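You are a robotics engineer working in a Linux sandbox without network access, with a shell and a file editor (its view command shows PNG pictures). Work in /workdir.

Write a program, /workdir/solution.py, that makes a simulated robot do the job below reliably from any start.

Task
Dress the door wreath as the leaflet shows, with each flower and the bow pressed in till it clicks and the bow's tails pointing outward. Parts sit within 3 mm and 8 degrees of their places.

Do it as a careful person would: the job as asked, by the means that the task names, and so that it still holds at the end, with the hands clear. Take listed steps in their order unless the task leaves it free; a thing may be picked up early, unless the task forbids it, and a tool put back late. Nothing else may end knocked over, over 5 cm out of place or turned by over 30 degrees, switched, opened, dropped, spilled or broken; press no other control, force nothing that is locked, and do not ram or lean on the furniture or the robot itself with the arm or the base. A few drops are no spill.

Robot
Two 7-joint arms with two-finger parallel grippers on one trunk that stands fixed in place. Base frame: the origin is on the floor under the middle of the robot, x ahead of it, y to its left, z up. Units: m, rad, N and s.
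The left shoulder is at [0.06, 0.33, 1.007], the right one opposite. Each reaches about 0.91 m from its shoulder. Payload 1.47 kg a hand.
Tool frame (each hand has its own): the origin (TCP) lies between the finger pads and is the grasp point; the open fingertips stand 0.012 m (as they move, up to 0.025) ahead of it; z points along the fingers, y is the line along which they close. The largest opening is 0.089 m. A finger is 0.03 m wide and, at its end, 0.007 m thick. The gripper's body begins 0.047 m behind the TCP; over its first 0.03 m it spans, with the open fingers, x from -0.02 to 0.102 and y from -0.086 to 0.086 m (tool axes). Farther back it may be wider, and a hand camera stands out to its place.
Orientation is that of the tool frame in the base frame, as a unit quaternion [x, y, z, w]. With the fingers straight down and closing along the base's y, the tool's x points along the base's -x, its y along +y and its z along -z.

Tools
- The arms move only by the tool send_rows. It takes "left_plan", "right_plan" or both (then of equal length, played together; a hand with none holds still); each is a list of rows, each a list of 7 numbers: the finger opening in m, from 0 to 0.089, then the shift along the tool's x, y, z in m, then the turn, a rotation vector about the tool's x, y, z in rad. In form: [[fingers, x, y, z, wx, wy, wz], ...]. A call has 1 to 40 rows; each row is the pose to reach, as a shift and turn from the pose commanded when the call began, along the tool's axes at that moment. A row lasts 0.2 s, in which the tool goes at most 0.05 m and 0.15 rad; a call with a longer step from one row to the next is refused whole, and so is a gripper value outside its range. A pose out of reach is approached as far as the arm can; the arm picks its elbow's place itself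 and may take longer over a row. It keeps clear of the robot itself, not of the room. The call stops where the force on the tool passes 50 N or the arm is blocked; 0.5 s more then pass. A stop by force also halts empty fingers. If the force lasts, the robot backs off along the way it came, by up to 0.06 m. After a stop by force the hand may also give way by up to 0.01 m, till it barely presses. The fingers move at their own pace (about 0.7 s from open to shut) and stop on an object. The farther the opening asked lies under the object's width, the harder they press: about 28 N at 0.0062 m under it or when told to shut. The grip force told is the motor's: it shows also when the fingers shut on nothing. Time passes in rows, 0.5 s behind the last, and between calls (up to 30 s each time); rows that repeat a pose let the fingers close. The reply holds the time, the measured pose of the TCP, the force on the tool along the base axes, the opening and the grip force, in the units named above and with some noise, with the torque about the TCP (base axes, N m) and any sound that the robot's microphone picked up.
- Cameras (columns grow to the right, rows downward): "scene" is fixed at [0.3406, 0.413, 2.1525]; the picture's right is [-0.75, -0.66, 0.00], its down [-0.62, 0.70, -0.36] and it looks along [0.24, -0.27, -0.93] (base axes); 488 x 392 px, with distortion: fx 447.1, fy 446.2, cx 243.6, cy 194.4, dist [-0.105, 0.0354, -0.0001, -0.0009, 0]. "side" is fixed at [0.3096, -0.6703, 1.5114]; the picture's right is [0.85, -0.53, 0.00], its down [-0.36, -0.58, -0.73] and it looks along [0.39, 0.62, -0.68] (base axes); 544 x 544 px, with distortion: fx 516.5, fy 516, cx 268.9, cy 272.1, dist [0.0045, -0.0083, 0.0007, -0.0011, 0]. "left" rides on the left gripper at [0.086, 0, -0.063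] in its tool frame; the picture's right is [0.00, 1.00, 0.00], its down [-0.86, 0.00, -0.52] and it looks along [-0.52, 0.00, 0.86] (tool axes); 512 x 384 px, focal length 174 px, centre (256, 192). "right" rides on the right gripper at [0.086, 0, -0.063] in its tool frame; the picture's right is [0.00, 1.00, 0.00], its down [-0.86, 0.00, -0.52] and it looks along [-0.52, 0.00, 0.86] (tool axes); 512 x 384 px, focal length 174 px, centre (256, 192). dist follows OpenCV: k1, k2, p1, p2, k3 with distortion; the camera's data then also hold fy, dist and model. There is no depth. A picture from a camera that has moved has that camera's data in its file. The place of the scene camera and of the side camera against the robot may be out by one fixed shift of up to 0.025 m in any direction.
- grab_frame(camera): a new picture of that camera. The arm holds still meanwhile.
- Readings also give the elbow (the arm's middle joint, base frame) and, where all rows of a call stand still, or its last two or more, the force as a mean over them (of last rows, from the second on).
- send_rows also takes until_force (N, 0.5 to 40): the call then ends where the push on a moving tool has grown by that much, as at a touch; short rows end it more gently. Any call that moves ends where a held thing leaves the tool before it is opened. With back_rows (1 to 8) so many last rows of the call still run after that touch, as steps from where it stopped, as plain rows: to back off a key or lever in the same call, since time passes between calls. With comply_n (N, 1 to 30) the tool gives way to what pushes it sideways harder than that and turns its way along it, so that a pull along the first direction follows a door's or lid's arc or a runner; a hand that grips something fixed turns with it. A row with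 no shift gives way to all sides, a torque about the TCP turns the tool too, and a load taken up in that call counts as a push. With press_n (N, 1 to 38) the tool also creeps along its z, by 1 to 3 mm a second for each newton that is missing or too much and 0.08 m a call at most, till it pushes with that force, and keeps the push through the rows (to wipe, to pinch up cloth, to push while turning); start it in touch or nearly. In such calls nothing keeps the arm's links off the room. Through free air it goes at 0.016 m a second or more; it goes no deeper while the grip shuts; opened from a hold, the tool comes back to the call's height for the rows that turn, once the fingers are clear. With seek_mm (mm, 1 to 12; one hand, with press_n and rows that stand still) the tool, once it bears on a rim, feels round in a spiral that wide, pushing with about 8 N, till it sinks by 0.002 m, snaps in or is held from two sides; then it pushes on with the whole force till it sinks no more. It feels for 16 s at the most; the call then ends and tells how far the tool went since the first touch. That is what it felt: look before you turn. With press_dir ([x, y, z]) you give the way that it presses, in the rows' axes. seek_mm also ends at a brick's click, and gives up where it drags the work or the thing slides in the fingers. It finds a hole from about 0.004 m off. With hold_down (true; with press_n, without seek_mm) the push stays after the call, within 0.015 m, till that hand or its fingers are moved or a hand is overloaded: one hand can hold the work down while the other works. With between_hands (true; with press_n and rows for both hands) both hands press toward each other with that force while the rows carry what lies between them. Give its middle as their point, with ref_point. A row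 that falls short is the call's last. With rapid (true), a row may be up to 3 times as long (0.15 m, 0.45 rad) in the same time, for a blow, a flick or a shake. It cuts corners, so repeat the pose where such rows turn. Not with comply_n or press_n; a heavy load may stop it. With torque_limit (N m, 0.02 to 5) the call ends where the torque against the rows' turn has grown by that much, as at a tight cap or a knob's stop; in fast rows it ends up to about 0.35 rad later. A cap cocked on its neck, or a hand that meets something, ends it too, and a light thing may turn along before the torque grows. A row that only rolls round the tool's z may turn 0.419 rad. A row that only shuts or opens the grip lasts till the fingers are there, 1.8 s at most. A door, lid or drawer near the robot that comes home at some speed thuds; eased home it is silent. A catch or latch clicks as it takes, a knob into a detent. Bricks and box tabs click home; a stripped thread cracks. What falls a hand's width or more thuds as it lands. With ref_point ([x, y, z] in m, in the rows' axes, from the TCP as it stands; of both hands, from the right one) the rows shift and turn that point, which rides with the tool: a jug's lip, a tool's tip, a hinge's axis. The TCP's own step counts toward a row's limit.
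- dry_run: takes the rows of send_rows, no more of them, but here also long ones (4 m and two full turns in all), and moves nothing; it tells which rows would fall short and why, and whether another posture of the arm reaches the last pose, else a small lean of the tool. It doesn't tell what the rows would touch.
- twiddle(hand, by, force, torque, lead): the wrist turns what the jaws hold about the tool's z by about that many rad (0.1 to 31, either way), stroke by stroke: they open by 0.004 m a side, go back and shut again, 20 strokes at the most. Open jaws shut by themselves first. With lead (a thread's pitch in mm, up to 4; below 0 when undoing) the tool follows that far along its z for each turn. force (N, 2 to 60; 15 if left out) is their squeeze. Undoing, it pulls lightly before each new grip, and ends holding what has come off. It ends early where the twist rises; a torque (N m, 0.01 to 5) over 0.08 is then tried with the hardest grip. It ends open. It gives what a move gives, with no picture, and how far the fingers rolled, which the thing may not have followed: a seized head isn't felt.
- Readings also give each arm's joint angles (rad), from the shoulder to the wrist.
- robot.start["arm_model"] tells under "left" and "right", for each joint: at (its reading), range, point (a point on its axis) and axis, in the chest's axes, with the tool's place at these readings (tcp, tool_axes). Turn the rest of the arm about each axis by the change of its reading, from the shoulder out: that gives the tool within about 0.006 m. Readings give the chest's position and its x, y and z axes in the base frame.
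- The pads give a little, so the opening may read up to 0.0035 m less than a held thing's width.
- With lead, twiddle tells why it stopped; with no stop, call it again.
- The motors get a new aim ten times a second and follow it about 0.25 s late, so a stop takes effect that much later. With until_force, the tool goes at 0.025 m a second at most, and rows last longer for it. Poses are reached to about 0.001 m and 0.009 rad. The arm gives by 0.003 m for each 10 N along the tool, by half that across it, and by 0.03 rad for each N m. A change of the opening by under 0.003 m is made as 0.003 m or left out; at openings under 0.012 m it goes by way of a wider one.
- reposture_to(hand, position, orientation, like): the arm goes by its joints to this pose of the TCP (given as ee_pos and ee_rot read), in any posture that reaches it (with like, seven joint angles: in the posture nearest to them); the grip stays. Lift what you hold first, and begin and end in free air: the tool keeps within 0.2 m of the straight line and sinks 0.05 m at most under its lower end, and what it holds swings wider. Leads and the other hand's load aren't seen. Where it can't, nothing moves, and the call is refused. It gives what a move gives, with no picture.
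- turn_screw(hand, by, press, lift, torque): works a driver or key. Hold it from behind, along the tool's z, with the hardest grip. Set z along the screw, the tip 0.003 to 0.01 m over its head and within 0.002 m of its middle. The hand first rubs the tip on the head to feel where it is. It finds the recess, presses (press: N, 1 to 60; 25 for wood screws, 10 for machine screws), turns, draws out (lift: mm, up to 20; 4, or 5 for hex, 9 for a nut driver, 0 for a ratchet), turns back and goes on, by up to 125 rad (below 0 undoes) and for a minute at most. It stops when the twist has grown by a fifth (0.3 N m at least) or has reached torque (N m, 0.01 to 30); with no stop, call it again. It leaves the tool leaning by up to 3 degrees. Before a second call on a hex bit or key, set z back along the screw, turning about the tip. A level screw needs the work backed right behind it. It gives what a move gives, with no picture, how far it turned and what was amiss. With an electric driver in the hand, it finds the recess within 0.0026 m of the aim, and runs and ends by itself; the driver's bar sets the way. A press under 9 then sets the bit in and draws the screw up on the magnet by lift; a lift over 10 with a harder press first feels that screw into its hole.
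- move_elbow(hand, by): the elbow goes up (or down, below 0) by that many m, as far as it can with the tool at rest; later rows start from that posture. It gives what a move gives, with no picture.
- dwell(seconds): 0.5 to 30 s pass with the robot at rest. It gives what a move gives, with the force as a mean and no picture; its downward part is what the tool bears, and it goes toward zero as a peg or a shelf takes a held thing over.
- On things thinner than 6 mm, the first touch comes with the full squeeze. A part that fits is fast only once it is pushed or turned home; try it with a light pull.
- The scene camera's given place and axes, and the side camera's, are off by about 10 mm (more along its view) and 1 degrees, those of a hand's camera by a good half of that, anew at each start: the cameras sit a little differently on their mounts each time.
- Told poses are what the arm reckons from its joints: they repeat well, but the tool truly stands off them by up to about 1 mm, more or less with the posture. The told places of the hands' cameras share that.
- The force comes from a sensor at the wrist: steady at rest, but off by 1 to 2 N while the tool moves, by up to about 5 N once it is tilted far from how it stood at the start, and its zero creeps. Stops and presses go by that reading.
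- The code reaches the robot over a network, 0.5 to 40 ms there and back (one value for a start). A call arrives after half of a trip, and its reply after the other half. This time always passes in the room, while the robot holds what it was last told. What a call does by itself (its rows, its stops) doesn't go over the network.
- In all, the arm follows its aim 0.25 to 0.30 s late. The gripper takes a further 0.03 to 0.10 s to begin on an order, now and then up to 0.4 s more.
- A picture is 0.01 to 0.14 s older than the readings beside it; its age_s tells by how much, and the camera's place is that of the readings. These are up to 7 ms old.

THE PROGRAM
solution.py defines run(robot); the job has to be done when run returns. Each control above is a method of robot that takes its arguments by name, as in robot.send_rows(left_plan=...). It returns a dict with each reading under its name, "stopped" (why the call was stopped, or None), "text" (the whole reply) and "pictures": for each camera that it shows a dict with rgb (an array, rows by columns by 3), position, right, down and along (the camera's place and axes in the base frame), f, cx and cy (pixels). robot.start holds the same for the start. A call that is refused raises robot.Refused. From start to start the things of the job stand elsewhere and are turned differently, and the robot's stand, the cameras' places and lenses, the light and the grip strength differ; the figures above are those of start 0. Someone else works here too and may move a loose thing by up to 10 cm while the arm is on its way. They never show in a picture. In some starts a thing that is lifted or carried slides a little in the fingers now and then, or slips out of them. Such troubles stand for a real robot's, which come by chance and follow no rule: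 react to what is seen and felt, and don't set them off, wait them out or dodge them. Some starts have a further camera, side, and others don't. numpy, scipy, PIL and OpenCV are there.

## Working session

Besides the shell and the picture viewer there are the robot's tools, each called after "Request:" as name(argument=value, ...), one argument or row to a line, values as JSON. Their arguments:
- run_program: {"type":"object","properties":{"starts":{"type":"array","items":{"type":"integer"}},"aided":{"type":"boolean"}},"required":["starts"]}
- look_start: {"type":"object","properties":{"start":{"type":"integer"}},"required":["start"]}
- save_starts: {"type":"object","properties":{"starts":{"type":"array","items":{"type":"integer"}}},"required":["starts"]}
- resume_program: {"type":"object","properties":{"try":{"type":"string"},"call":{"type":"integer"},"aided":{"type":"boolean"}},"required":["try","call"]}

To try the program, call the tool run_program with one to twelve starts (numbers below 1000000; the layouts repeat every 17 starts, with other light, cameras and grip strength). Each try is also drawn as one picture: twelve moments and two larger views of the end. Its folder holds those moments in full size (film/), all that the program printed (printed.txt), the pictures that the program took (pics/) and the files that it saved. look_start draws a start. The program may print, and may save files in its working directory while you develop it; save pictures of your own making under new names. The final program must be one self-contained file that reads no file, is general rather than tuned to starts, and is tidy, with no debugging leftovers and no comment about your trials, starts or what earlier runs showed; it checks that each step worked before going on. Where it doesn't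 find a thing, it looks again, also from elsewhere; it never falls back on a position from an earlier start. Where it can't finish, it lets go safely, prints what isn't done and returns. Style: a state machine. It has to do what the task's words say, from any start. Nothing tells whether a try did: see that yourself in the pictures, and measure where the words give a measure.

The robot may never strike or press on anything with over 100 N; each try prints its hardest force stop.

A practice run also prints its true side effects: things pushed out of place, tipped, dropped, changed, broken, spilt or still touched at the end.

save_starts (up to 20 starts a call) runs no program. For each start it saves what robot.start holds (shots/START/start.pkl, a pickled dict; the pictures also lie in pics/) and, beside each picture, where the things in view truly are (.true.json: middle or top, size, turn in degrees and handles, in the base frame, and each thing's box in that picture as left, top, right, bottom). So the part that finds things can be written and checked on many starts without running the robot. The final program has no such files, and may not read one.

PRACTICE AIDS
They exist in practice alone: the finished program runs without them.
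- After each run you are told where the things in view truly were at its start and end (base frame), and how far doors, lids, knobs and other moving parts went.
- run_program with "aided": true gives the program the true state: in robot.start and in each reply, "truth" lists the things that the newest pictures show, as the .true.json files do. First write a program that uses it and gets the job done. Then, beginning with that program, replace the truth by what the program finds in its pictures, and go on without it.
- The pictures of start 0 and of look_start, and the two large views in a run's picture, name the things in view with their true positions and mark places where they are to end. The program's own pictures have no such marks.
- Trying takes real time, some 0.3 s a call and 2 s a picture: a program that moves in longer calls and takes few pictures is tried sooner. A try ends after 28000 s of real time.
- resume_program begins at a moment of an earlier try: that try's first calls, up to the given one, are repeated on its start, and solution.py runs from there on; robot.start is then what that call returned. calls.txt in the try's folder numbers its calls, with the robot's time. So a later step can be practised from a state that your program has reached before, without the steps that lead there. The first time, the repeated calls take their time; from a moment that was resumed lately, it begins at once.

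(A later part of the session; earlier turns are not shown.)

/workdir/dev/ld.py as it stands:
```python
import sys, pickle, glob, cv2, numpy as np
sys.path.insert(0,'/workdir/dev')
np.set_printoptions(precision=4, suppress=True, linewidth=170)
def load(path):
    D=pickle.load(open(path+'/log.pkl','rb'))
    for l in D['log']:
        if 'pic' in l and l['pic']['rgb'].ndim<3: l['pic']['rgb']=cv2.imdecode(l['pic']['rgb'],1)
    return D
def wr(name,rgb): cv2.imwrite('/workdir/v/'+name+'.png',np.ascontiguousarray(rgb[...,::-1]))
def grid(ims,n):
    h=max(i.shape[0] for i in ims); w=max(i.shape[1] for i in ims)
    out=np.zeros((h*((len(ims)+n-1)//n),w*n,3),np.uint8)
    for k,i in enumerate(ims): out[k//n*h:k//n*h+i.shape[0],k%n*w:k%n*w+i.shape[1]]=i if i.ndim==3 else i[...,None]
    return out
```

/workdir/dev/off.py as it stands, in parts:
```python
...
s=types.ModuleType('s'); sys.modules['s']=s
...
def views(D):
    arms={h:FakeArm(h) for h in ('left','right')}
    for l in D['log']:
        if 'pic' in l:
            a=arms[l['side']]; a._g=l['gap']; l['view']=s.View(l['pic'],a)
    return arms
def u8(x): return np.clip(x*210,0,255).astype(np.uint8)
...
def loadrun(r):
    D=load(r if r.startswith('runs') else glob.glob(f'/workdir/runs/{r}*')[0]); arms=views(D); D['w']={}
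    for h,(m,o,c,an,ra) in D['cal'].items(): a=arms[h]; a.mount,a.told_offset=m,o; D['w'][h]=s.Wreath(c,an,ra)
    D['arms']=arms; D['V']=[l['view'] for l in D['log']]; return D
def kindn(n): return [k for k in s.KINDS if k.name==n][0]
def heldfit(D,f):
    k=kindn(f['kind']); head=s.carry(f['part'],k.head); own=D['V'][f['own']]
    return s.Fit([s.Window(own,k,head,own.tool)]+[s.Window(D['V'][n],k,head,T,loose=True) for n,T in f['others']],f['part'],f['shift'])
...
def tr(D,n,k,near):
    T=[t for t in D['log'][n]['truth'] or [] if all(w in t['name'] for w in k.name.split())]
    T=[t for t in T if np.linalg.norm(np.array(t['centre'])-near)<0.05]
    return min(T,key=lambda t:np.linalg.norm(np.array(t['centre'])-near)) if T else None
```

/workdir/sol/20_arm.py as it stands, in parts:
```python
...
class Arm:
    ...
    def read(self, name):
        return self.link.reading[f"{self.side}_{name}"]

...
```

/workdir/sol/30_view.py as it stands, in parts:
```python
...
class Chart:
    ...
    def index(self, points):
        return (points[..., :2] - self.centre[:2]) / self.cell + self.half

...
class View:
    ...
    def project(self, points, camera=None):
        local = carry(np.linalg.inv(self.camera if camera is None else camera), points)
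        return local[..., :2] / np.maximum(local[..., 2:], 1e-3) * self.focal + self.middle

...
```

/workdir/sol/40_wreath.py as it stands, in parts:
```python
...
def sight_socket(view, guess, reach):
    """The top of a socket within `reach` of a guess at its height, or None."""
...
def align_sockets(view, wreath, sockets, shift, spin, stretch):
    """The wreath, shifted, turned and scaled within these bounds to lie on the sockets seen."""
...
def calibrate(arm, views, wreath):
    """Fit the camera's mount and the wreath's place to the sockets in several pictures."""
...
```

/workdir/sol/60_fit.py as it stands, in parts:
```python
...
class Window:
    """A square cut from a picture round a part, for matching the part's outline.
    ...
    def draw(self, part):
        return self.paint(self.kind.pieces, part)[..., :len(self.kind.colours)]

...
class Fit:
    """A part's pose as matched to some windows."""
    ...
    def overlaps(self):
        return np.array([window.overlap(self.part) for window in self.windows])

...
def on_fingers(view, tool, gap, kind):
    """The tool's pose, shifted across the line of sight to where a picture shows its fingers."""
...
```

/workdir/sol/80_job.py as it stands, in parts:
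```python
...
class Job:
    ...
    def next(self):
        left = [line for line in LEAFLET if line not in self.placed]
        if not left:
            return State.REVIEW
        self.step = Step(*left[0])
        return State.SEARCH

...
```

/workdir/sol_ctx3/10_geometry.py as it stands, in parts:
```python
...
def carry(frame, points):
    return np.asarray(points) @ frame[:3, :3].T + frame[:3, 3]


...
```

Request:
run_program(
  starts=[17,18,20,22,25,28],
  aided=true,
)

```text
start 17: the program ran to its end; ended at 803 s after 634 calls; force stops 0; side effects: none; picture: runs/016_start17/film.png
truly, at the start (base frame, m): leaf collar middle [0.744, 0.395, 0.745], turned -174.0 degrees; leaf collar middle [0.805, 0.279, 0.745], turned 67.0 degrees; leaf collar middle [0.745, -0.165, 0.745], turned -26.0 degrees; leaf collar middle [0.745, -0.265, 0.745], turned 4.0 degrees; blue ribbon bow middle [0.857, -0.39, 0.759], turned -55.0 degrees; purple paper rose middle [0.495, -0.254, 0.752], turned -128.0 degrees; red paper gerbera middle [0.653, 0.537, 0.758], turned 166.0 degrees; white paper daisy middle [0.636, 0.35, 0.762], turned -90.0 degrees; pink paper rose middle [0.636, -0.322, 0.766], turned -90.0 degrees; yellow paper gerbera middle [0.688, -0.474, 0.758], turned -115.0 degrees; white paper daisy middle [0.512, 0.248, 0.758], turned 43.0 degrees; white paper daisy middle [0.636, -0.178, 0.762], turned -90.0 degrees; yellow paper gerbera middle [0.86, 0.48, 0.758], turned 69.0 degrees; pink paper rose middle [0.591, 0.24, 0.766], turned 72.0 degrees; white paper daisy middle [0.517, -0.145, 0.758], turned 72.0 degrees; red paper gerbera middle [0.556, -0.376, 0.758], turned -77.0 degrees
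truly, at the end (base frame, m): leaf collar middle [0.744, 0.395, 0.745], turned -174.0 degrees; leaf collar middle [0.805, 0.279, 0.745], turned 67.0 degrees; leaf collar middle [0.745, -0.165, 0.745], turned -26.0 degrees; leaf collar middle [0.745, -0.265, 0.745], turned 4.0 degrees; blue ribbon bow middle [0.549, 0.05, 0.768], turned -92.0 degrees; purple paper rose middle [0.495, -0.254, 0.752], turned -128.0 degrees; red paper gerbera middle [0.653, 0.537, 0.758], turned 166.0 degrees; white paper daisy middle [0.636, 0.35, 0.762], turned -90.0 degrees; pink paper rose middle [0.636, -0.322, 0.766], turned -90.0 degrees; yellow paper gerbera middle [0.688, -0.474, 0.758], turned -115.0 degrees; white paper daisy middle [0.512, 0.248, 0.758], turned 43.0 degrees; white paper daisy middle [0.636, -0.178, 0.762], turned -90.0 degrees; yellow paper gerbera middle [0.86, 0.48, 0.758], turned 69.0 degrees; pink paper rose middle [0.591, 0.24, 0.766], turned 72.0 degrees; white paper daisy middle [0.517, -0.145, 0.758], turned 72.0 degrees; red paper gerbera middle [0.556, -0.376, 0.758], turned -77.0 degrees
                                                                                                                                                                                                                                                                                                                                                                                                                                                                                                                                                                                                                                                                                                                                                                                                                                                                                                                                                                                                                                                                                                                                                                                                                                                                                                                       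                                                                                                                                                                                                                                                                                                                                                                                                                                                                                                                                                                                                                                                                                                                                                                                                                                                                                                                                                                                                                                                                                                                                                                                                                                                      
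real 853 pictures 122

start 18: the program ran to its end; ended at 881 s after 621 calls; force stops 0; side effects: none; picture: runs/016_start18/film.png
truly, at the start (base frame, m): leaf collar middle [0.745, 0.468, 0.745], turned -179.0 degrees; leaf collar middle [0.778, 0.373, 0.745], turned -3.0 degrees; leaf collar middle [0.745, -0.065, 0.745], turned -26.0 degrees; leaf collar middle [0.729, -0.169, 0.745], turned -3.0 degrees; blue ribbon bow middle [0.62, -0.383, 0.759], turned 25.0 degrees; purple paper rose middle [0.54, -0.341, 0.752], turned 38.0 degrees; red paper gerbera middle [0.669, 0.639, 0.758], turned 76.0 degrees; white paper daisy middle [0.835, 0.474, 0.758], turned -58.0 degrees; pink paper rose middle [0.857, -0.099, 0.752], turned -63.0 degrees; yellow paper gerbera middle [0.544, -0.211, 0.762], turned -91.0 degrees; white paper daisy middle [0.631, 0.326, 0.753], turned 104.0 degrees; white paper daisy middle [0.621, -0.068, 0.762], turned -91.0 degrees; yellow paper gerbera middle [0.636, 0.522, 0.762], turned -90.0 degrees; pink paper rose middle [0.576, 0.326, 0.752], turned 5.0 degrees; white paper daisy middle [0.545, -0.067, 0.762], turned -91.0 degrees; red paper gerbera middle [0.621, -0.14, 0.762], turned -91.0 degrees
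truly, at the end (base frame, m): leaf collar middle [0.745, 0.468, 0.745], turned -179.0 degrees; leaf collar middle [0.778, 0.373, 0.745], turned -3.0 degrees; leaf collar middle [0.745, -0.065, 0.745], turned -26.0 degrees; leaf collar middle [0.729, -0.169, 0.745], turned -3.0 degrees; blue ribbon bow middle [0.653, 0.148, 0.764], turned -19.0 degrees; purple paper rose middle [0.54, -0.341, 0.752], turned 38.0 degrees; red paper gerbera middle [0.669, 0.639, 0.758], turned 76.0 degrees; white paper daisy middle [0.835, 0.474, 0.758], turned -58.0 degrees; pink paper rose middle [0.857, -0.099, 0.752], turned -63.0 degrees; yellow paper gerbera middle [0.544, -0.211, 0.762], turned -91.0 degrees; white paper daisy middle [0.631, 0.326, 0.753], turned 104.0 degrees; white paper daisy middle [0.621, -0.068, 0.762], turned -91.0 degrees; yellow paper gerbera middle [0.636, 0.522, 0.762], turned -90.0 degrees; pink paper rose middle [0.576, 0.326, 0.752], turned 5.0 degrees; white paper daisy middle [0.545, -0.067, 0.762], turned -91.0 degrees; red paper gerbera middle [0.621, -0.14, 0.762], turned -91.0 degrees
                                                                                                                                                                                                                                                                                                                                                                                                                                                                                                                                                                                                                                                                                                                                                                                                                                                                                                                                                                                                                                                                                                                                                                                                                                                                                                                     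                                                                                                                                                                                                                                                                                                                                                                                                                                                                                                                                                                                                                                                                                                                                                                                                                                                                                                                                                                                                                                                                                                                                                                                                                                                       
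real 1219 pictures 131

start 20: the program ran to its end; ended at 512 s after 471 calls; force stops 0; side effects: none; picture: runs/016_start20/film.png
truly, at the start (base frame, m): leaf collar middle [0.754, 0.376, 0.745], turned -174.0 degrees; leaf collar middle [0.761, 0.262, 0.745], turned 67.0 degrees; leaf collar middle [0.761, -0.181, 0.745], turned 116.0 degrees; leaf collar middle [0.852, -0.369, 0.745], turned 165.0 degrees; blue ribbon bow middle [0.604, -0.447, 0.759], turned -44.0 degrees; purple paper rose middle [0.53, -0.413, 0.752], turned -11.0 degrees; red paper gerbera middle [0.56, 0.422, 0.762], turned -90.0 degrees; white paper daisy middle [0.751, 0.525, 0.758], turned 95.0 degrees; pink paper rose middle [0.835, -0.286, 0.752], turned -138.0 degrees; yellow paper gerbera middle [0.566, -0.293, 0.762], turned -89.0 degrees; white paper daisy middle [0.507, 0.273, 0.758], turned 2.0 degrees; white paper daisy middle [0.815, -0.479, 0.758], turned 79.0 degrees; yellow paper gerbera middle [0.636, 0.422, 0.762], turned -90.0 degrees; pink paper rose middle [0.602, 0.522, 0.752], turned -3.0 degrees; white paper daisy middle [0.529, -0.194, 0.762], turned -108.0 degrees; red paper gerbera middle [0.642, -0.22, 0.762], turned -89.0 degrees
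truly, at the end (base frame, m): leaf collar middle [0.754, 0.376, 0.745], turned -174.0 degrees; leaf collar middle [0.761, 0.262, 0.745], turned 67.0 degrees; leaf collar middle [0.761, -0.181, 0.745], turned 116.0 degrees; leaf collar middle [0.852, -0.369, 0.745], turned 165.0 degrees; blue ribbon bow middle [0.6, -0.366, 0.755], turned 5.0 degrees; purple paper rose middle [0.53, -0.413, 0.752], turned -11.0 degrees; red paper gerbera middle [0.56, 0.422, 0.762], turned -90.0 degrees; white paper daisy middle [0.751, 0.525, 0.758], turned 95.0 degrees; pink paper rose middle [0.835, -0.286, 0.752], turned -138.0 degrees; yellow paper gerbera middle [0.566, -0.293, 0.762], turned -89.0 degrees; white paper daisy middle [0.507, 0.273, 0.758], turned 2.0 degrees; white paper daisy middle [0.815, -0.479, 0.758], turned 79.0 degrees; yellow paper gerbera middle [0.636, 0.422, 0.762], turned -90.0 degrees; pink paper rose middle [0.602, 0.522, 0.752], turned -3.0 degrees; white paper daisy middle [0.529, -0.194, 0.762], turned -108.0 degrees; red paper gerbera middle [0.642, -0.22, 0.762], turned -89.0 degrees
                                                                                                                                                                                                                                                                                                                                                                                                                                                                                                                                                                                                                                                                                                                                                                                                                                                                                                                                                                                                                                                                                                                                                                                                                                                                                                                       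                                                                                                                                                                                                                                                                                                                                                                                                                                                                                                                                                                                                                                                                                                                                                                                                                                                                                                                                                                                                                                                                                                                                                                                                                                                      
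real 489 pictures 111

start 22: the program ran to its end; ended at 835 s after 597 calls; force stops 0; side effects: none; picture: runs/016_start22/film.png
truly, at the start (base frame, m): leaf collar middle [0.843, 0.272, 0.745], turned 160.0 degrees; leaf collar middle [0.875, 0.158, 0.745], turned -170.0 degrees; leaf collar middle [0.739, -0.286, 0.745], turned -7.0 degrees; leaf collar middle [0.731, -0.403, 0.745], turned -171.0 degrees; blue ribbon bow middle [0.848, -0.34, 0.763], turned -94.0 degrees; purple paper rose middle [0.536, -0.493, 0.752], turned -21.0 degrees; red paper gerbera middle [0.56, 0.322, 0.762], turned -90.0 degrees; white paper daisy middle [0.573, 0.42, 0.758], turned -159.0 degrees; pink paper rose middle [0.636, -0.422, 0.766], turned -90.0 degrees; yellow paper gerbera middle [0.515, -0.408, 0.758], turned 178.0 degrees; white paper daisy middle [0.513, 0.184, 0.758], turned 170.0 degrees; white paper daisy middle [0.636, -0.278, 0.762], turned -90.0 degrees; yellow paper gerbera middle [0.683, 0.238, 0.758], turned 126.0 degrees; pink paper rose middle [0.786, 0.425, 0.752], turned 8.0 degrees; white paper daisy middle [0.511, -0.268, 0.758], turned 56.0 degrees; red paper gerbera middle [0.7, -0.502, 0.758], turned 40.0 degrees
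truly, at the end (base frame, m): leaf collar middle [0.843, 0.272, 0.745], turned 160.0 degrees; leaf collar middle [0.875, 0.158, 0.745], turned -170.0 degrees; leaf collar middle [0.739, -0.286, 0.745], turned -7.0 degrees; leaf collar middle [0.731, -0.403, 0.745], turned -171.0 degrees; blue ribbon bow middle [0.663, -0.058, 0.77], turned -70.0 degrees; purple paper rose middle [0.536, -0.493, 0.752], turned -21.0 degrees; red paper gerbera middle [0.56, 0.322, 0.762], turned -90.0 degrees; white paper daisy middle [0.573, 0.42, 0.758], turned -159.0 degrees; pink paper rose middle [0.636, -0.422, 0.766], turned -90.0 degrees; yellow paper gerbera middle [0.515, -0.408, 0.758], turned 178.0 degrees; white paper daisy middle [0.513, 0.184, 0.758], turned 170.0 degrees; white paper daisy middle [0.636, -0.278, 0.762], turned -90.0 degrees; yellow paper gerbera middle [0.683, 0.238, 0.758], turned 126.0 degrees; pink paper rose middle [0.786, 0.425, 0.752], turned 8.0 degrees; white paper daisy middle [0.511, -0.268, 0.758], turned 56.0 degrees; red paper gerbera middle [0.7, -0.502, 0.758], turned 40.0 degrees
                                                                                                                                                                                                                                                                                                                                                                                                                                                                                                                                                                                                                                                                                                                                                                                                                                                                                                                                                                                                                                                                                                                                                                                                                                                                                                                    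                                                                                                                                                                                                                                                                                                                                                                                                                                                                                                                                                                                                                                                                                                                                                                                                                                                                                                                                                                                                                                                                                                                                                                                                                                                        
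real 1056 pictures 127

start 25: the program ran to its end; ended at 671 s after 541 calls; force stops 0; side effects: dw bow is still touched; picture: runs/016_start25/film.png
truly, at the start (base frame, m): leaf collar middle [0.873, 0.304, 0.745], turned 131.0 degrees; leaf collar middle [0.733, 0.185, 0.745], turned -168.0 degrees; leaf collar middle [0.729, -0.289, 0.745], turned -11.0 degrees; leaf collar middle [0.86, -0.461, 0.745], turned 134.0 degrees; blue ribbon bow middle [0.747, -0.548, 0.759], turned 85.0 degrees; purple paper rose middle [0.636, -0.223, 0.752], turned 63.0 degrees; red paper gerbera middle [0.497, 0.319, 0.758], turned 148.0 degrees; white paper daisy middle [0.731, 0.395, 0.758], turned -74.0 degrees; pink paper rose middle [0.847, -0.288, 0.752], turned -163.0 degrees; yellow paper gerbera middle [0.509, -0.44, 0.754], turned 57.0 degrees; white paper daisy middle [0.702, 0.297, 0.758], turned 87.0 degrees; white paper daisy middle [0.715, -0.376, 0.758], turned -17.0 degrees; yellow paper gerbera middle [0.601, 0.408, 0.758], turned 79.0 degrees; pink paper rose middle [0.555, 0.23, 0.766], turned -87.0 degrees; white paper daisy middle [0.56, -0.278, 0.762], turned -90.0 degrees; red paper gerbera middle [0.631, -0.527, 0.758], turned -113.0 degrees
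truly, at the end (base frame, m): leaf collar middle [0.873, 0.304, 0.745], turned 131.0 degrees; leaf collar middle [0.733, 0.185, 0.745], turned -168.0 degrees; leaf collar middle [0.729, -0.289, 0.745], turned -11.0 degrees; leaf collar middle [0.86, -0.461, 0.745], turned 134.0 degrees; blue ribbon bow middle [0.233, -0.238, 1.17], turned -162.0 degrees; purple paper rose middle [0.636, -0.223, 0.752], turned 63.0 degrees; red paper gerbera middle [0.497, 0.319, 0.758], turned 148.0 degrees; white paper daisy middle [0.731, 0.395, 0.758], turned -74.0 degrees; pink paper rose middle [0.847, -0.288, 0.752], turned -163.0 degrees; yellow paper gerbera middle [0.509, -0.44, 0.754], turned 57.0 degrees; white paper daisy middle [0.702, 0.297, 0.758], turned 87.0 degrees; white paper daisy middle [0.715, -0.376, 0.758], turned -17.0 degrees; yellow paper gerbera middle [0.601, 0.408, 0.758], turned 79.0 degrees; pink paper rose middle [0.555, 0.23, 0.766], turned -87.0 degrees; white paper daisy middle [0.56, -0.278, 0.762], turned -90.0 degrees; red paper gerbera middle [0.631, -0.527, 0.758], turned -113.0 degrees
                                                                                                                                                                                                                                                                                                                                                                                                                                                                                                                                                                                                                                                                                                                                                                                                                                                                                                                                                                                                                                                                                                                                                                                                                                                                                                                  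                                                                                                                                                                                                                                                                                                                                                                                                                                                                                                                                                                                                                                                                                                                                                                                                                                                                                                                                                                                                                                                                                                                                                                                                                                                            
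real 939 pictures 99

start 28: the program ran to its end; ended at 1183 s after 1163 calls; force stops 0; side effects: none; picture: runs/016_start28/film.png
truly, at the start (base frame, m): leaf collar middle [0.736, 0.39, 0.745], turned 91.0 degrees; leaf collar middle [0.747, 0.276, 0.745], turned -85.0 degrees; leaf collar middle [0.825, -0.174, 0.745], turned -3.0 degrees; leaf collar middle [0.852, -0.359, 0.745], turned -43.0 degrees; blue ribbon bow middle [0.559, -0.421, 0.759], turned 24.0 degrees; purple paper rose middle [0.564, -0.236, 0.766], turned -87.0 degrees; red paper gerbera middle [0.505, 0.458, 0.758], turned 119.0 degrees; white paper daisy middle [0.636, 0.35, 0.762], turned -90.0 degrees; pink paper rose middle [0.848, -0.267, 0.752], turned 1.0 degrees; yellow paper gerbera middle [0.521, -0.307, 0.758], turned 36.0 degrees; white paper daisy middle [0.485, 0.32, 0.758], turned -31.0 degrees; white paper daisy middle [0.636, -0.16, 0.762], turned -87.0 degrees; yellow paper gerbera middle [0.625, 0.502, 0.758], turned -105.0 degrees; pink paper rose middle [0.759, 0.519, 0.752], turned 75.0 degrees; white paper daisy middle [0.511, -0.177, 0.758], turned 35.0 degrees; red paper gerbera middle [0.651, -0.43, 0.758], turned 72.0 degrees
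truly, at the end (base frame, m): leaf collar middle [0.736, 0.39, 0.745], turned 91.0 degrees; leaf collar middle [0.747, 0.276, 0.745], turned -85.0 degrees; leaf collar middle [0.825, -0.174, 0.745], turned -3.0 degrees; leaf collar middle [0.852, -0.359, 0.745], turned -43.0 degrees; blue ribbon bow middle [0.559, -0.421, 0.759], turned 24.0 degrees; purple paper rose middle [0.564, -0.236, 0.766], turned -87.0 degrees; red paper gerbera middle [0.505, 0.458, 0.758], turned 119.0 degrees; white paper daisy middle [0.636, 0.35, 0.762], turned -90.0 degrees; pink paper rose middle [0.848, -0.267, 0.752], turned 1.0 degrees; yellow paper gerbera middle [0.521, -0.307, 0.758], turned 36.0 degrees; white paper daisy middle [0.485, 0.32, 0.758], turned -31.0 degrees; white paper daisy middle [0.636, -0.16, 0.762], turned -87.0 degrees; yellow paper gerbera middle [0.625, 0.502, 0.758], turned -105.0 degrees; pink paper rose middle [0.759, 0.519, 0.752], turned 75.0 degrees; white paper daisy middle [0.511, -0.177, 0.758], turned 35.0 degrees; red paper gerbera middle [0.651, -0.43, 0.758], turned 72.0 degrees
                                                                                                                                                                                                                                                                                                                                                                                                                                                                                                                                                                                                                                                                                                                                                                                                                                                                                                                                                                                                                                                                                                                                                                                                                                                                                                                          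                                                                                                                                                                                                                                                                                                                                                                                                                                                                                                                                                                                                                                                                                                                                                                                                                                                                                                                                                                                                                                                                                                                                                                                                                                                  
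real 1145 pictures 383
```

```bash
cd /workdir; python dev/brief.py 016
```

```text
# 016_start17
R 
[72] purple rose 5: f.89t62 g7 h.67 R! R! R L.43 -o R f.86 snap 
[162] bow 6: f.92 y0.0 g10 h.39 R {measure: it is not clear how it sits in the fing} h.39 R {measure: it is not clear how it sits in the fing} h.39 R {measure: it is not clear how it sits in the fing} h.38 R {measure: it is not clear how it sits in the fing} STAGE T f.89t33 y0.4 g10 h.52 L.46 -XL.89 f.91 y-0.2 ALIGN g9 f.90 y-0.2 {press: it did not click} f.85 y0.0 f.90 y0.1 {press: it did not click} f.84 y-0.6 f.90 y-0.6 {press: it did not click} f.85 y0.1 f.90 y0.1 {press: it did not click} f.84 y-0.4 f.90 y-0.3 {press: it did not click} f.85 y-0.5 f.90 y-0.5 {press: it did not click} f.84 y0.1 f.90 y-0.0 {press: it did not click} f.85 y0.0 f.90 y0.1 {press: it did not click} f.85 y-0.0 f.
# 016_start18
R 
[72] purple rose 5: f.87t62 g10 h.74 L.58 xL.98 xL.98 xL.98 xL.98 x-o f.85 snap 
[189] bow 6: f.92 y0.3 g8 h.23 {measure: it is not clear how it sits in the fing} h.24 {measure: it is not clear how it sits in the fing} h.23 {measure: it is not clear how it sits in the fing} h.24 {measure: it is not clear how it sits in the fing} STAGE T R f.81t45 y-0.5 g8 h.37 {measure: it is not clear how it sits in the fing} h.37 {measure: it is not clear how it sits in the fing} h.37 {measure: it is not clear how it sits in the fing} h.36 {measure: it is not clear how it sits in the fing} STAGE T f.83t45 y-0.6 g6 h.37 {measure: it is not clear how it sits in the fing} h.35 {measure: it is not clear how it sits in the fing} h.35 {measure: it is not clear how it sits in the fing} h.39 {
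# 016_start20
R R 
[70] purple rose 5: f.89t60 g9 h.62 L.74 xL.98 xL.98 xL.98 xL.96 -o f.85 snap 
[185] bow 6: f.88 y-0.1 {pick: it is no longer where it was seen} f.51t45 y125.2 T {pick: the fingers met something on the way down} f.54t55 y-169.0 T <[252] stopped in row 3 (right hand): the held thing lef> g0 {pick: the fingers did not get hold of it} f.53t53 y-160.4 {pick: there is no way to take it} f.54t53 y-160.4 {pick: there is no way to take it} f.54t53 y-162.1 T {pick: the fingers met something on the way down} f.55t55 y-170.3 {pick: there is no way to take it} f.54t57 y-172.0 {pick: the right arm fell short} f.54t57 y-172.7 T g0 {pick: the fingers did not get hold of it} f.49t57 y-136.2 {pick: there is no way to take it} f.51t57 y-128.1 g1 {pick: the fingers did not get hold of it
# 016_start22
R R 
[72] purple rose 5: f.83 g5 h.63 L.73 -o f.90 snap 
[153] bow 6: f.90 y-0.1 g8 h.35 {measure: it is not clear how it sits in the fing} h.34 {measure: it is not clear how it sits in the fing} h.34 {measure: it is not clear how it sits in the fing} h.36 {measure: it is not clear how it sits in the fing} STAGE T f.58t68 y1.1 g8 h.10 {measure: it is not clear how it sits in the fing} h.10 {measure: it is not clear how it sits in the fing} h.08 {measure: it is not clear how it sits in the fing} h.08 {measure: it is not clear how it sits in the fing} STAGE T f.58t68 y0.2 g7 h.09 {measure: it is not clear how it sits in the fing} h.08 {measure: it is not clear how it sits in the fing} h.06 {measure: it is not clear how it sits in the fing} h.08 {mea
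# 016_start25
R R 
[72] purple rose 5: f.85 g8 h.78 L.74 x-o f.85 snap 
[152] bow 6: f.90 y0.3 g10 h.26 {measure: it is not clear how it sits in the fing} h.26 {measure: it is not clear how it sits in the fing} h.27 {measure: it is not clear how it sits in the fing} h.26 {measure: it is not clear how it sits in the fing} STAGE T f.81t44 y2.6 g11 R h.25 {measure: it is not clear how it sits in the fing} h.25 {measure: it is not clear how it sits in the fing} h.25 {measure: it is not clear how it sits in the fing} h.25 {measure: it is not clear how it sits in the fing} STAGE T f.82t44 y-1.3 g10 h.26 {measure: it is not clear how it sits in the fing} h.25 {measure: it is not clear how it sits in the fing} h.26 {measure: it is not clear how it sits in the fing} h.26
# 016_start28
R {prepare: the sockets are not clear in the pictur} R {prepare: the sockets are not clear in the pictur} {prepare: the sockets are not clear in the pictur} R {prepare: the sockets are not clear in the pictur} {prepare: the sockets are not clear in the pictur} {prepare: the sockets are not clear in the pictur} {prepare: the sockets are not clear in the pictur} {prepare: the sockets are not clear in the pictur} {prepare: the sockets are not clear in the pictur} {prepare: the sockets are not clear in the pictur} {prepare: the sockets are not clear in the pictur} {prepare: the sockets are not clear in the pictur} {prepare: the sockets are not clear in the pictur} {prepare: the sockets are not c
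```

```bash
cd /workdir && for n in 18 20 25; do echo "# $n"; sed -n '/== purple/,/== bow/p' runs/016_start$n/printed.txt | grep -E "held|socket|feel (1.5|2.5)|fit" | cut -c1-230; done; echo; grep -m1 -A12 "press r\|press l" <(sed -n '/== bow/,$p' runs/016_start17/printed.txt) | cut -c1-200;  sed -n '/== bow/,$p' runs/016_start17/printed.txt | grep -B7 -A9 -m1 "align" | cut -c1-200
```

```text
# 18
   fit #20 q0.87 at [0.558 0.588 0.751] tilt 62
   held #24 q[0.84, 0.81, 0.74] foot moved [-1.  -0.  -3.1] turned [ 1. -3.  1.] at [0.556 0.094 0.877] tilt 29
   socket [0.5728 0.2051 0.7666] moved [0.7 0.6 0. ]
   feel 1.5 True [-15  49  -2] left [-0.2  0.3  1.7] dF [-0.4 -0.2  0.3] stopped in row 15 (left hand): the force on the tool changed by as much as was asked; the commanded pose now lies on the row's line, as far along as t
   feel 1.5 True [-15  49  -2] left [ 0.2 -0.1  4.3] dF [-0.1  0.1  0.5] stopped in row 11 (left hand): the force on the tool changed by as much as was asked; the commanded pose now lies on the row's line, as far along as t
   feel 1.5 True [-15  49  -2] left [0.  0.2 3.6] dF [-0.3 -0.4  0.3] stopped in row 13 (left hand): the force on the tool changed by as much as was asked; the commanded pose now lies on the row's line, as far along as t
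   feel 1.5 True [-15  49  -2] left [-0.3 -0.1  1.8] dF [-0.1  0.   0.1] stopped in row 18 (left hand): the force on the tool changed by as much as was asked; the commanded pose now lies on the row's line, as far along as t
   feel 1.5 True [-15  49  -2] left [0.1 0.5 1.6] dF [0.7 0.  0.4] stopped in row 17 (left hand): the force on the tool changed by as much as was asked; the commanded pose now lies on the row's line, as far along as t
   feel 1.5 False [-15  49  -2] left [-1.  -0.8  0.1] dF [-0.8  0.4 -0.4] 
   feel 2.5 False [-15  49  -2] left [0.8 0.8 0.2] dF [-0.4 -0.6  0.4] 
   fit #33 q0.85 at [0.574 0.206 0.773] tilt 0
# 20
   fit #20 q0.89 at [0.882 0.393 0.751] tilt 60
   held #24 q[0.93, 0.62, 0.77] foot moved [ 2.1  1.6 -1.1] turned [-1.  3.  0.] at [0.562 0.1   0.873] tilt 3
   socket [0.574  0.1058 0.7666] moved [ 0.6 -0.2  0. ]
   feel 1.5 True [-27 -17   1] left [ 0.1 -0.2  1.8] dF [-0.4  0.   0. ] stopped in row 17 (left hand): the force on the tool changed by as much as was asked; the commanded pose now lies on the row's line, as far along as t
   feel 1.5 True [-27 -17   1] left [ 0.1 -0.6  3.9] dF [-0.3  0.3  0.3] stopped in row 11 (left hand): the force on the tool changed by as much as was asked; the commanded pose now lies on the row's line, as far along as t
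   feel 1.5 True [-27 -17   1] left [-0.5 -0.5  2.4] dF [-0.1 -0.5  0.6] stopped in row 16 (left hand): the force on the tool changed by as much as was asked; the commanded pose now lies on the row's line, as far along as t
   feel 1.5 True [-27 -17   1] left [-0.2 -0.5  1.9] dF [-0.1 -0.3  0.5] stopped in row 20 (left hand): the force on the tool changed by as much as was asked; the commanded pose now lies on the row's line, as far along as t
   feel 1.5 False [-27 -17   1] left [ 0.1 -0.1  0.5] dF [ 0.1  0.1 -0.2] 
   feel 2.5 False [-27 -17   1] left [ 0.5 -0.1 -0.1] dF [0.1 0.1 0.2] 
   fit #33 q0.85 at [0.574 0.106 0.774] tilt 0
# 25
   fit #20 q0.85 at [0.634 0.162 0.767] tilt 0
   held #24 q[0.92, 0.78, 0.79] foot moved [ 0.6 -0.4  0.8] turned [ 3.  2. -0.] at [0.559 0.095 0.872] tilt 19
   socket [0.5731 0.0055 0.7662] moved [-0.  -0.2  0. ]
   feel 1.5 True [-33  -1  -3] left [-0.1  0.2  2.1] dF [0.4 0.6 0.4] stopped in row 14 (left hand): the force on the tool changed by as much as was asked; the commanded pose now lies on the row's line, as far along as t
   feel 1.5 False [-33  -1  -3] left [-0.  -0.3 -0.1] dF [-0.6 -0.4 -0.6] 
   feel 2.5 False [-33  -1  -3] left [0.1 0.3 0.6] dF [-0.4 -0.5  0.8] 
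   fit #29 q0.85 at [0.574 0.006 0.774] tilt 0

  [385] press l
   feel 8 True [0 0 0] left [ 0.6 -0.7 21. ] dF [-0.2  0.5  1.2] stopped in row 12 (left hand): the force on the tool changed by as much as was asked; the commanded pose now lies on the row's line, as
   feel 11 True [0 0 0] left [ 0.1  0.3 21.1] dF [-0.5  0.7  1.3] stopped in row 10 (left hand): the force on the tool changed by as much as was asked; the commanded pose now lies on the row's line, a
   feel 14 True [0 0 0] left [ 0.1  0.4 21. ] dF [-0.3  0.8  1.2] stopped in row 12 (left hand): the force on the tool changed by as much as was asked; the commanded pose now lies on the row's line, a
bow, press: it did not click
  [402] recover l
  [403] inspect l
   fit #62 q0.85 at [0.547 0.049 0.769] tilt 0 | err [-0.9 -1.   1.1] true tilt 0 yawerr 0.0
  [412] check l
   fit #65 q0.90 at [0.547 0.049 0.769] tilt 0 | err [-0.9 -1.   1.5] true tilt 0 yawerr 0.1
  [418] press l
   feel 8 True [0 0 0] left [ 0.3 -0.2 20.9] dF [-0.2  0.3  0.9] stopped in row 11 (left hand): the force on the tool changed by as much as was asked; the commanded pose now lies on the row's line, as
   feel 11 True [0 0 0] left [ 0.2 -0.3 21.1] dF [-0.1  0.2  1.6] stopped in row 12 (left hand): the force on the tool changed by as much as was asked; the commanded pose now lies on the row's line, a
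   socket [0.5592 0.0496 0.7662] moved [0.4 0.2 0. ]
   like 0.46
   feel 1.5 False [-61  -7   1] left [ 0.1 -0.1  0.2] dF [ 0.   0.  -0.1] 
   feel 2.5 True [-61  -7   1] left [ 0.2 -0.2  0.1] dF [ 0.1 -0.3  0.5] stopped in row 16 (left hand): the force on the tool changed by as much as was asked; the commanded pose now lies on the row's 
   like 0.89
  [351] check l
   fit #57 q0.91 at [0.553 0.06  0.77 ] tilt 0 | err [-0.8 -1.1  2. ] true tilt 0 yawerr -0.2
  [358] align l
   feel 2.0 False [29  0  0] left [-0.7 -0.7 -0.6] dF [-0.2  0.   0. ] 
   grip True w0.015 asked 0.0145 gap 0.0172 f 9.2
  [375] check l
   fit #60 q0.90 at [0.547 0.049 0.769] tilt 0 | err [-0.7 -0.7  1.2] true tilt 0 yawerr -0.2
  [385] press l
   feel 8 True [0 0 0] left [ 0.6 -0.7 21. ] dF [-0.2  0.5  1.2] stopped in row 12 (left hand): the force on the tool changed by as much as was asked; the commanded pose now lies on the row's line, as
   feel 11 True [0 0 0] left [ 0.1  0.3 21.1] dF [-0.5  0.7  1.3] stopped in row 10 (left hand): the force on the tool changed by as much as was asked; the commanded pose now lies on the row's line, a
   feel 14 True [0 0 0] left [ 0.1  0.4 21. ] dF [-0.3  0.8  1.2] stopped in row 12 (left hand): the force on the tool changed by as much as was asked; the commanded pose now lies on the row's line, a
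bow, press: it did not click
```

```bash
cd /workdir && python - <<'EOF'
t=open('dev/off.py').read()
i=t.index('def heldfit'); j=t.index('def tr(')
t=t[:i]+'''def shots_of(D,f): own=D['V'][f['own']]; return [(own,own.tool)]+[(D['V'][n],T) for n,T in f['others']]
def heldfit(D,f,part=None):
    k=kindn(f['kind']); shots=shots_of(D,f); fr=[s.on_fingers(v,T,f['gap'],k) for v,T in shots]
    P=np.linalg.inv(fr[0])@shots[0][1]@(f['part'] if part is None else part); head=s.carry(P,k.head)
    return s.Fit([s.Window(v,k,head,T,stem_only=k.round and n>0) for n,((v,_),T) in enumerate(zip(shots,fr))],P)
def restfit(D,f):
    k=kindn(f['kind']); head=s.carry(f['part'],k.head)
    return s.Fit([s.Window(D['V'][n],k,head,beside=[(kindn(a),p) for a,p in f.get('beside',[])]) for n in f['views']],f['part'])
def overlay(w,part,z=2):
    im=cv2.resize(u8(w.rgb*(0.6+0.4*w.weight[...,-1:])),None,fx=z,fy=z,interpolation=cv2.INTER_CUBIC); d=w.draw(part)
    for c in range(d.shape[2]):
        m=(cv2.resize(d[...,c],None,fx=z,fy=z)>0.5).astype(np.uint8); cv2.drawContours(im,cv2.findContours(m,cv2.RETR_LIST,cv2.CHAIN_APPROX_NONE)[0],-1,[(0,255,255),(255,0,255),(255,255,0)][c],1)
    return im
def showfit(F,z=2): return [overlay(w,F.part,z) for w in F.windows]
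'''+t[j:]
open('dev/off.py','w').write(t)
EOF
cat > dev/v10.py <<'EOF'
from off import *
ims=[]
for r,ks in (('016_start17',[0]),('016_start18',[0]),('016_start22',[0]),('016_start25',[0])):
    D=loadrun(r); H=[f for f in D['fits'] if f['what']=='held' and f['kind']=='bow']
    for k in ks: F=heldfit(D,H[k]); print(F.overlaps()); ims+=showfit(F,3)
wr('a',grid(ims,3))
EOF
python dev/v10.py
```

```text
[0.7692 0.8875 0.3958]
[0.7318 0.7593 0.233 ]
[0.8751 0.3564 0.3513]
[0.7738 0.7287 0.2596]
```

View /workdir/v/a.png

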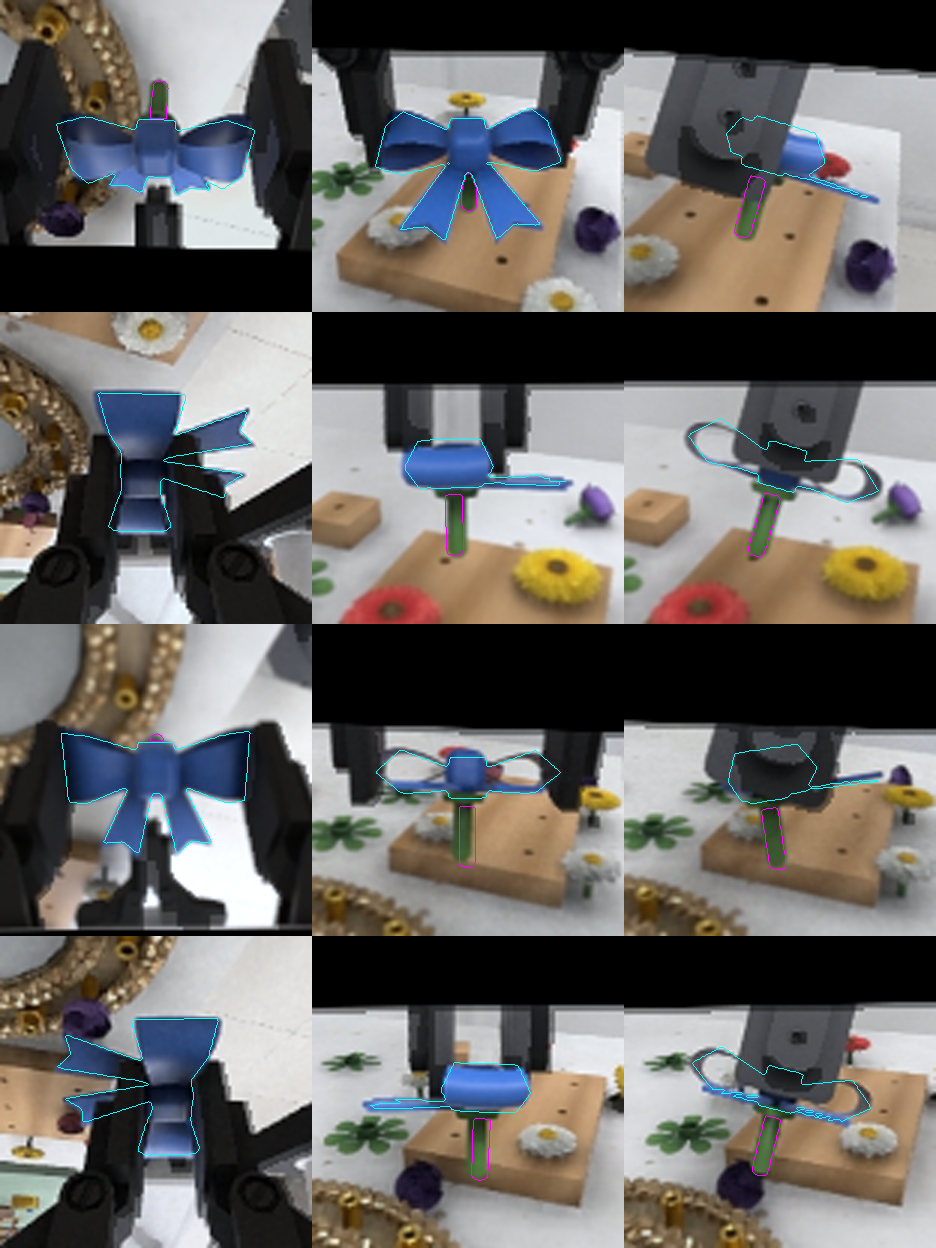

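```bash
cd /workdir && tail -n 40 runs/016_start25/printed.txt | grep -v "^ *$" | cut -c1-170 | tail -14; sed -n '/== bow/,$p' runs/016_start20/printed.txt | head -12 | cut -c1-170; awk '$2>380 && $2<392' runs/016_start17/calls.txt | tr '\n' ';'; cat > dev/v10.py <<'EOF'
from off import *
D=loadrun('016_start20'); R=[f for f in D['fits'] if f['what']=='rest' and f['kind']=='bow']
ims=showfit(restfit(D,R[1]),3)
D=load('runs/016_start28'); views(D); print([ (l['side'][0],round(l['time'])) for l in D['log'][:22]])
top=np.hstack([D['log'][n]['pic']['rgb'][:330] for n in (3,5)])
wr('a',np.vstack([top,np.pad(np.hstack(ims),((0,0),(0,1024-936),(0,0)))]))
EOF
python dev/v10.py
```

```text
   reposture right False [ 0.65 -0.07  0.95] [20 25  0] [ 2.2  1.  -3.1  2.2 -2.4 -1.7  2.1]
   reposture right False [ 0.45 -0.4   0.98] [ 0 20  0] [ 2.2  1.  -3.1  2.2 -2.4 -1.7  2.1]
   reposture right False [ 0.65 -0.06  0.95] [10 25  0] [ 2.2  1.  -3.1  2.2 -2.4 -1.7  2.1]
   reposture right False [ 0.45 -0.4   0.98] [ 0 20  0] [ 2.2  1.  -3.1  2.2 -2.4 -1.7  2.1]
   reposture right False [ 0.65 -0.07  0.95] [50 25  0] [ 2.2  1.  -3.1  2.2 -2.4 -1.7  2.1]
   reposture right False [ 0.45 -0.4   0.98] [ 0 20  0] [ 2.2  1.  -3.1  2.2 -2.4 -1.7  2.1]
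   reposture right False [ 0.64 -0.06  0.95] [-10  25  -5] [ 2.2  1.  -3.1  2.2 -2.4 -1.7  2.1]
   reposture right False [ 0.45 -0.4   0.98] [ 0 20  0] [ 2.2  1.  -3.1  2.2 -2.4 -1.7  2.1]
While withdrawing: there is no way to lay it down
   reposture right False [ 0.45 -0.4   0.98] [ 0 20  0] [ 2.2  1.  -3.1  2.2 -2.4 -1.7  2.1]
   reposture right False [ 0.45 -0.4   0.98] [ 0 20  0] [ 2.2  1.  -3.1  2.2 -2.4 -1.7  2.1]
While withdrawing: the right arm cannot reach there
Not done: bow on socket 6, daisy on socket 0
real 939 pictures 99
[185] == bow 6
  [185] inspect l
   fit #35 q0.88 at [ 0.604 -0.447  0.759] tilt 0 | err [-0.2  0.2  0.4] true tilt 0 yawerr -0.1
  [196] pick r
bow, pick: it is no longer where it was seen
  [202] recover r
  [203] inspect r
   fit #39 q0.51 at [ 0.612 -0.373  0.752] tilt 45 | err [13.8  7.5 -2.4] true tilt 46 yawerr 125.2
  [212] pick r
   feel 2.0 True [-96 -10  -5] left [ 1.1  0.5 12.1] dF [ 0.2  0.1 -0.1] stopped in row 8 (right hand): the force on the tool changed by as much as was asked; the command
bow, pick: the fingers met something on the way down
  [223] recover r
291 381.7 s send_rows;292 382.7 s send_rows;293 382.7 s grab_frame;294 382.7 s dry_run;295 384.6 s send_rows;296 384.7 s grab_frame;297 387.1 s send_rows;298 387.1 s dry_run;299 389.9 s send_rows;[('l', 15), ('l', 17), ('l', 20), ('l', 22), ('l', 25), ('l', 28), ('l', 31), ('l', 33), ('l', 37), ('l', 39), ('r', 47), ('r', 50), ('r', 52), ('r', 54), ('r', 58), ('r', 60), ('r', 64), ('r', 66), ('r', 69), ('r', 72), ('r', 79), ('r', 81)]
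```

View /workdir/v/a.png

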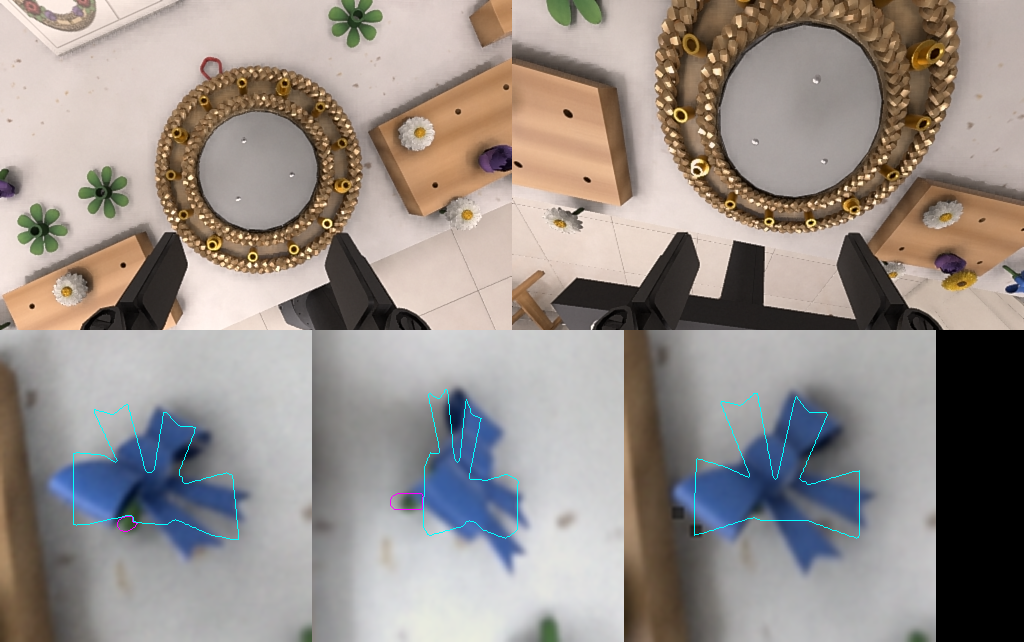

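```bash
cd /workdir && grep -n -B14 -m1 "reposture right False" runs/016_start25/printed.txt | cut -c1-170; cat > dev/v10.py <<'EOF'
from off import *
D=load('runs/016_start28'); arms=views(D); L=D['log']; a=arms['right']
V=[l['view'] for l in L[10:20]]; rough=next(filter(None,map(s.find_wreath,V[2::-1]))); print(rough, D['cal']['left'][2:])
shots=V[3:]; a.told_offset=np.mean([l['tool'][:3,3]-l['view'].told[:3,3] for l in L[13:20]],0); print(a.told_offset)
ls=s.least_squares
def spy(*a,**k):
    r=ls(*a,**k); n=(len(r.fun)-7)//2; m=np.hypot(*r.fun[:2*n].reshape(-1,2).T); print(n,np.sum(m<0.7),np.percentile(m,[25,50,75]).round(2),r.x.round(4)); return r
s.least_squares=spy
G=[s.align_sockets(v,rough,np.arange(13),0.027,0.1,0.08) for v in shots]
for g in G: print(g)
print(s.calibrate(a,shots,rough)); a.mount=s.CAMERA_MOUNT
ims=[]
for v,g in zip(shots,G):
    im=u8(v.rgb[:330]).copy()
    for k in range(13):
        p=v.project(g.top(k)); cv2.circle(im,tuple(np.round(p).astype(int).tolist()),8,(0,255,255) if s.sight_socket(v,g.top(k),0.004) is not None else (255,0,0),1)
    ims.append(im)
wr('a',grid([ims[i] for i in (0,1,3,5)],2))
EOF
python dev/v10.py
```

```text
113-  [570] recover r
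114-  [572] measure r
115-   held #92 q[0.74, 0.74, 0.26] foot moved [-0.3 -0.5  0.2] turned [ 1. -0. -0.] at [ 0.565 -0.095  0.874] tilt 14 | err [-0.8  0.3 -1.2] true tilt 14 yawerr 0.1
116-bow, measure: it is not clear how it sits in the fingers
117-  [590] recover r
118-  [591] measure r
119-  [591] stage r
120-   feel 2.0 True [20 25  0] left [-0.1 -0.1  2.3] dF [0.1 0.2 0.4] stopped in row 22 (right hand): the force on the tool changed by as much as was asked; the commande
121-  [603] inspect r
122-   fit #95 q0.82 at [ 0.651 -0.05   0.762] tilt 44 | err [-1.6  0.8 -1. ] true tilt 46 yawerr -0.9
123-  [611] pick r
124-   feel 2.0 False [19 40  0] left [-0.5  0.9 -0.1] dF [0.1 0.1 0.1] 
125-   grip True w0.015 asked 0.0145 gap 0.017 f 9.4
126-  [624] measure r
127:   reposture right False [ 0.56 -0.11  0.95] [-70 -20   0] [ 1.2  0.5 -1.2  1.8 -2.1 -0.6  2.4]
Wreath(centre=array([0.675, 0.051, 0.768]), angle=np.float64(-0.034906585039886195), radius=0.12) (array([0.6802, 0.0497, 0.7678]), np.float64(-0.004358129583952719), np.float64(0.12005244939594903))
[ 0.0004  0.0008 -0.    ]
Wreath(centre=array([0.678 , 0.0495, 0.768 ]), angle=np.float64(-0.014906585039886261), radius=np.float64(0.11879999999999999))
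Wreath(centre=array([0.6765, 0.045 , 0.768 ]), angle=np.float64(-0.014906585039886261), radius=np.float64(0.11879999999999999))
Wreath(centre=array([0.675, 0.048, 0.768]), angle=np.float64(-0.004906585039886252), radius=np.float64(0.11879999999999999))
Wreath(centre=array([0.678 , 0.0525, 0.768 ]), angle=np.float64(-0.004906585039886252), radius=np.float64(0.11879999999999999))
Wreath(centre=array([0.6795, 0.0525, 0.768 ]), angle=np.float64(-0.014906585039886261), radius=np.float64(0.1176))
Wreath(centre=array([0.6765, 0.048 , 0.768 ]), angle=np.float64(-0.014906585039886261), radius=np.float64(0.1176))
Wreath(centre=array([0.678, 0.048, 0.768]), angle=np.float64(-0.014906585039886261), radius=np.float64(0.11879999999999999))
61 29 [0.41 0.8  1.19] [ 0.0051 -0.0017 -0.0023 -0.0008 -0.0095  0.0161  0.6802  0.0476  0.7666 -0.0301  0.12  ]
61 29 [0.28 0.74 1.27] [ 0.0055 -0.002  -0.0022 -0.0023 -0.0113  0.0188  0.6801  0.0476  0.7664 -0.0339  0.12  ]
53 30 [0.25 0.5  0.94] [ 0.006  -0.002  -0.0019 -0.0024 -0.0135  0.0204  0.6801  0.0475  0.7661 -0.0355  0.12  ]
None
```

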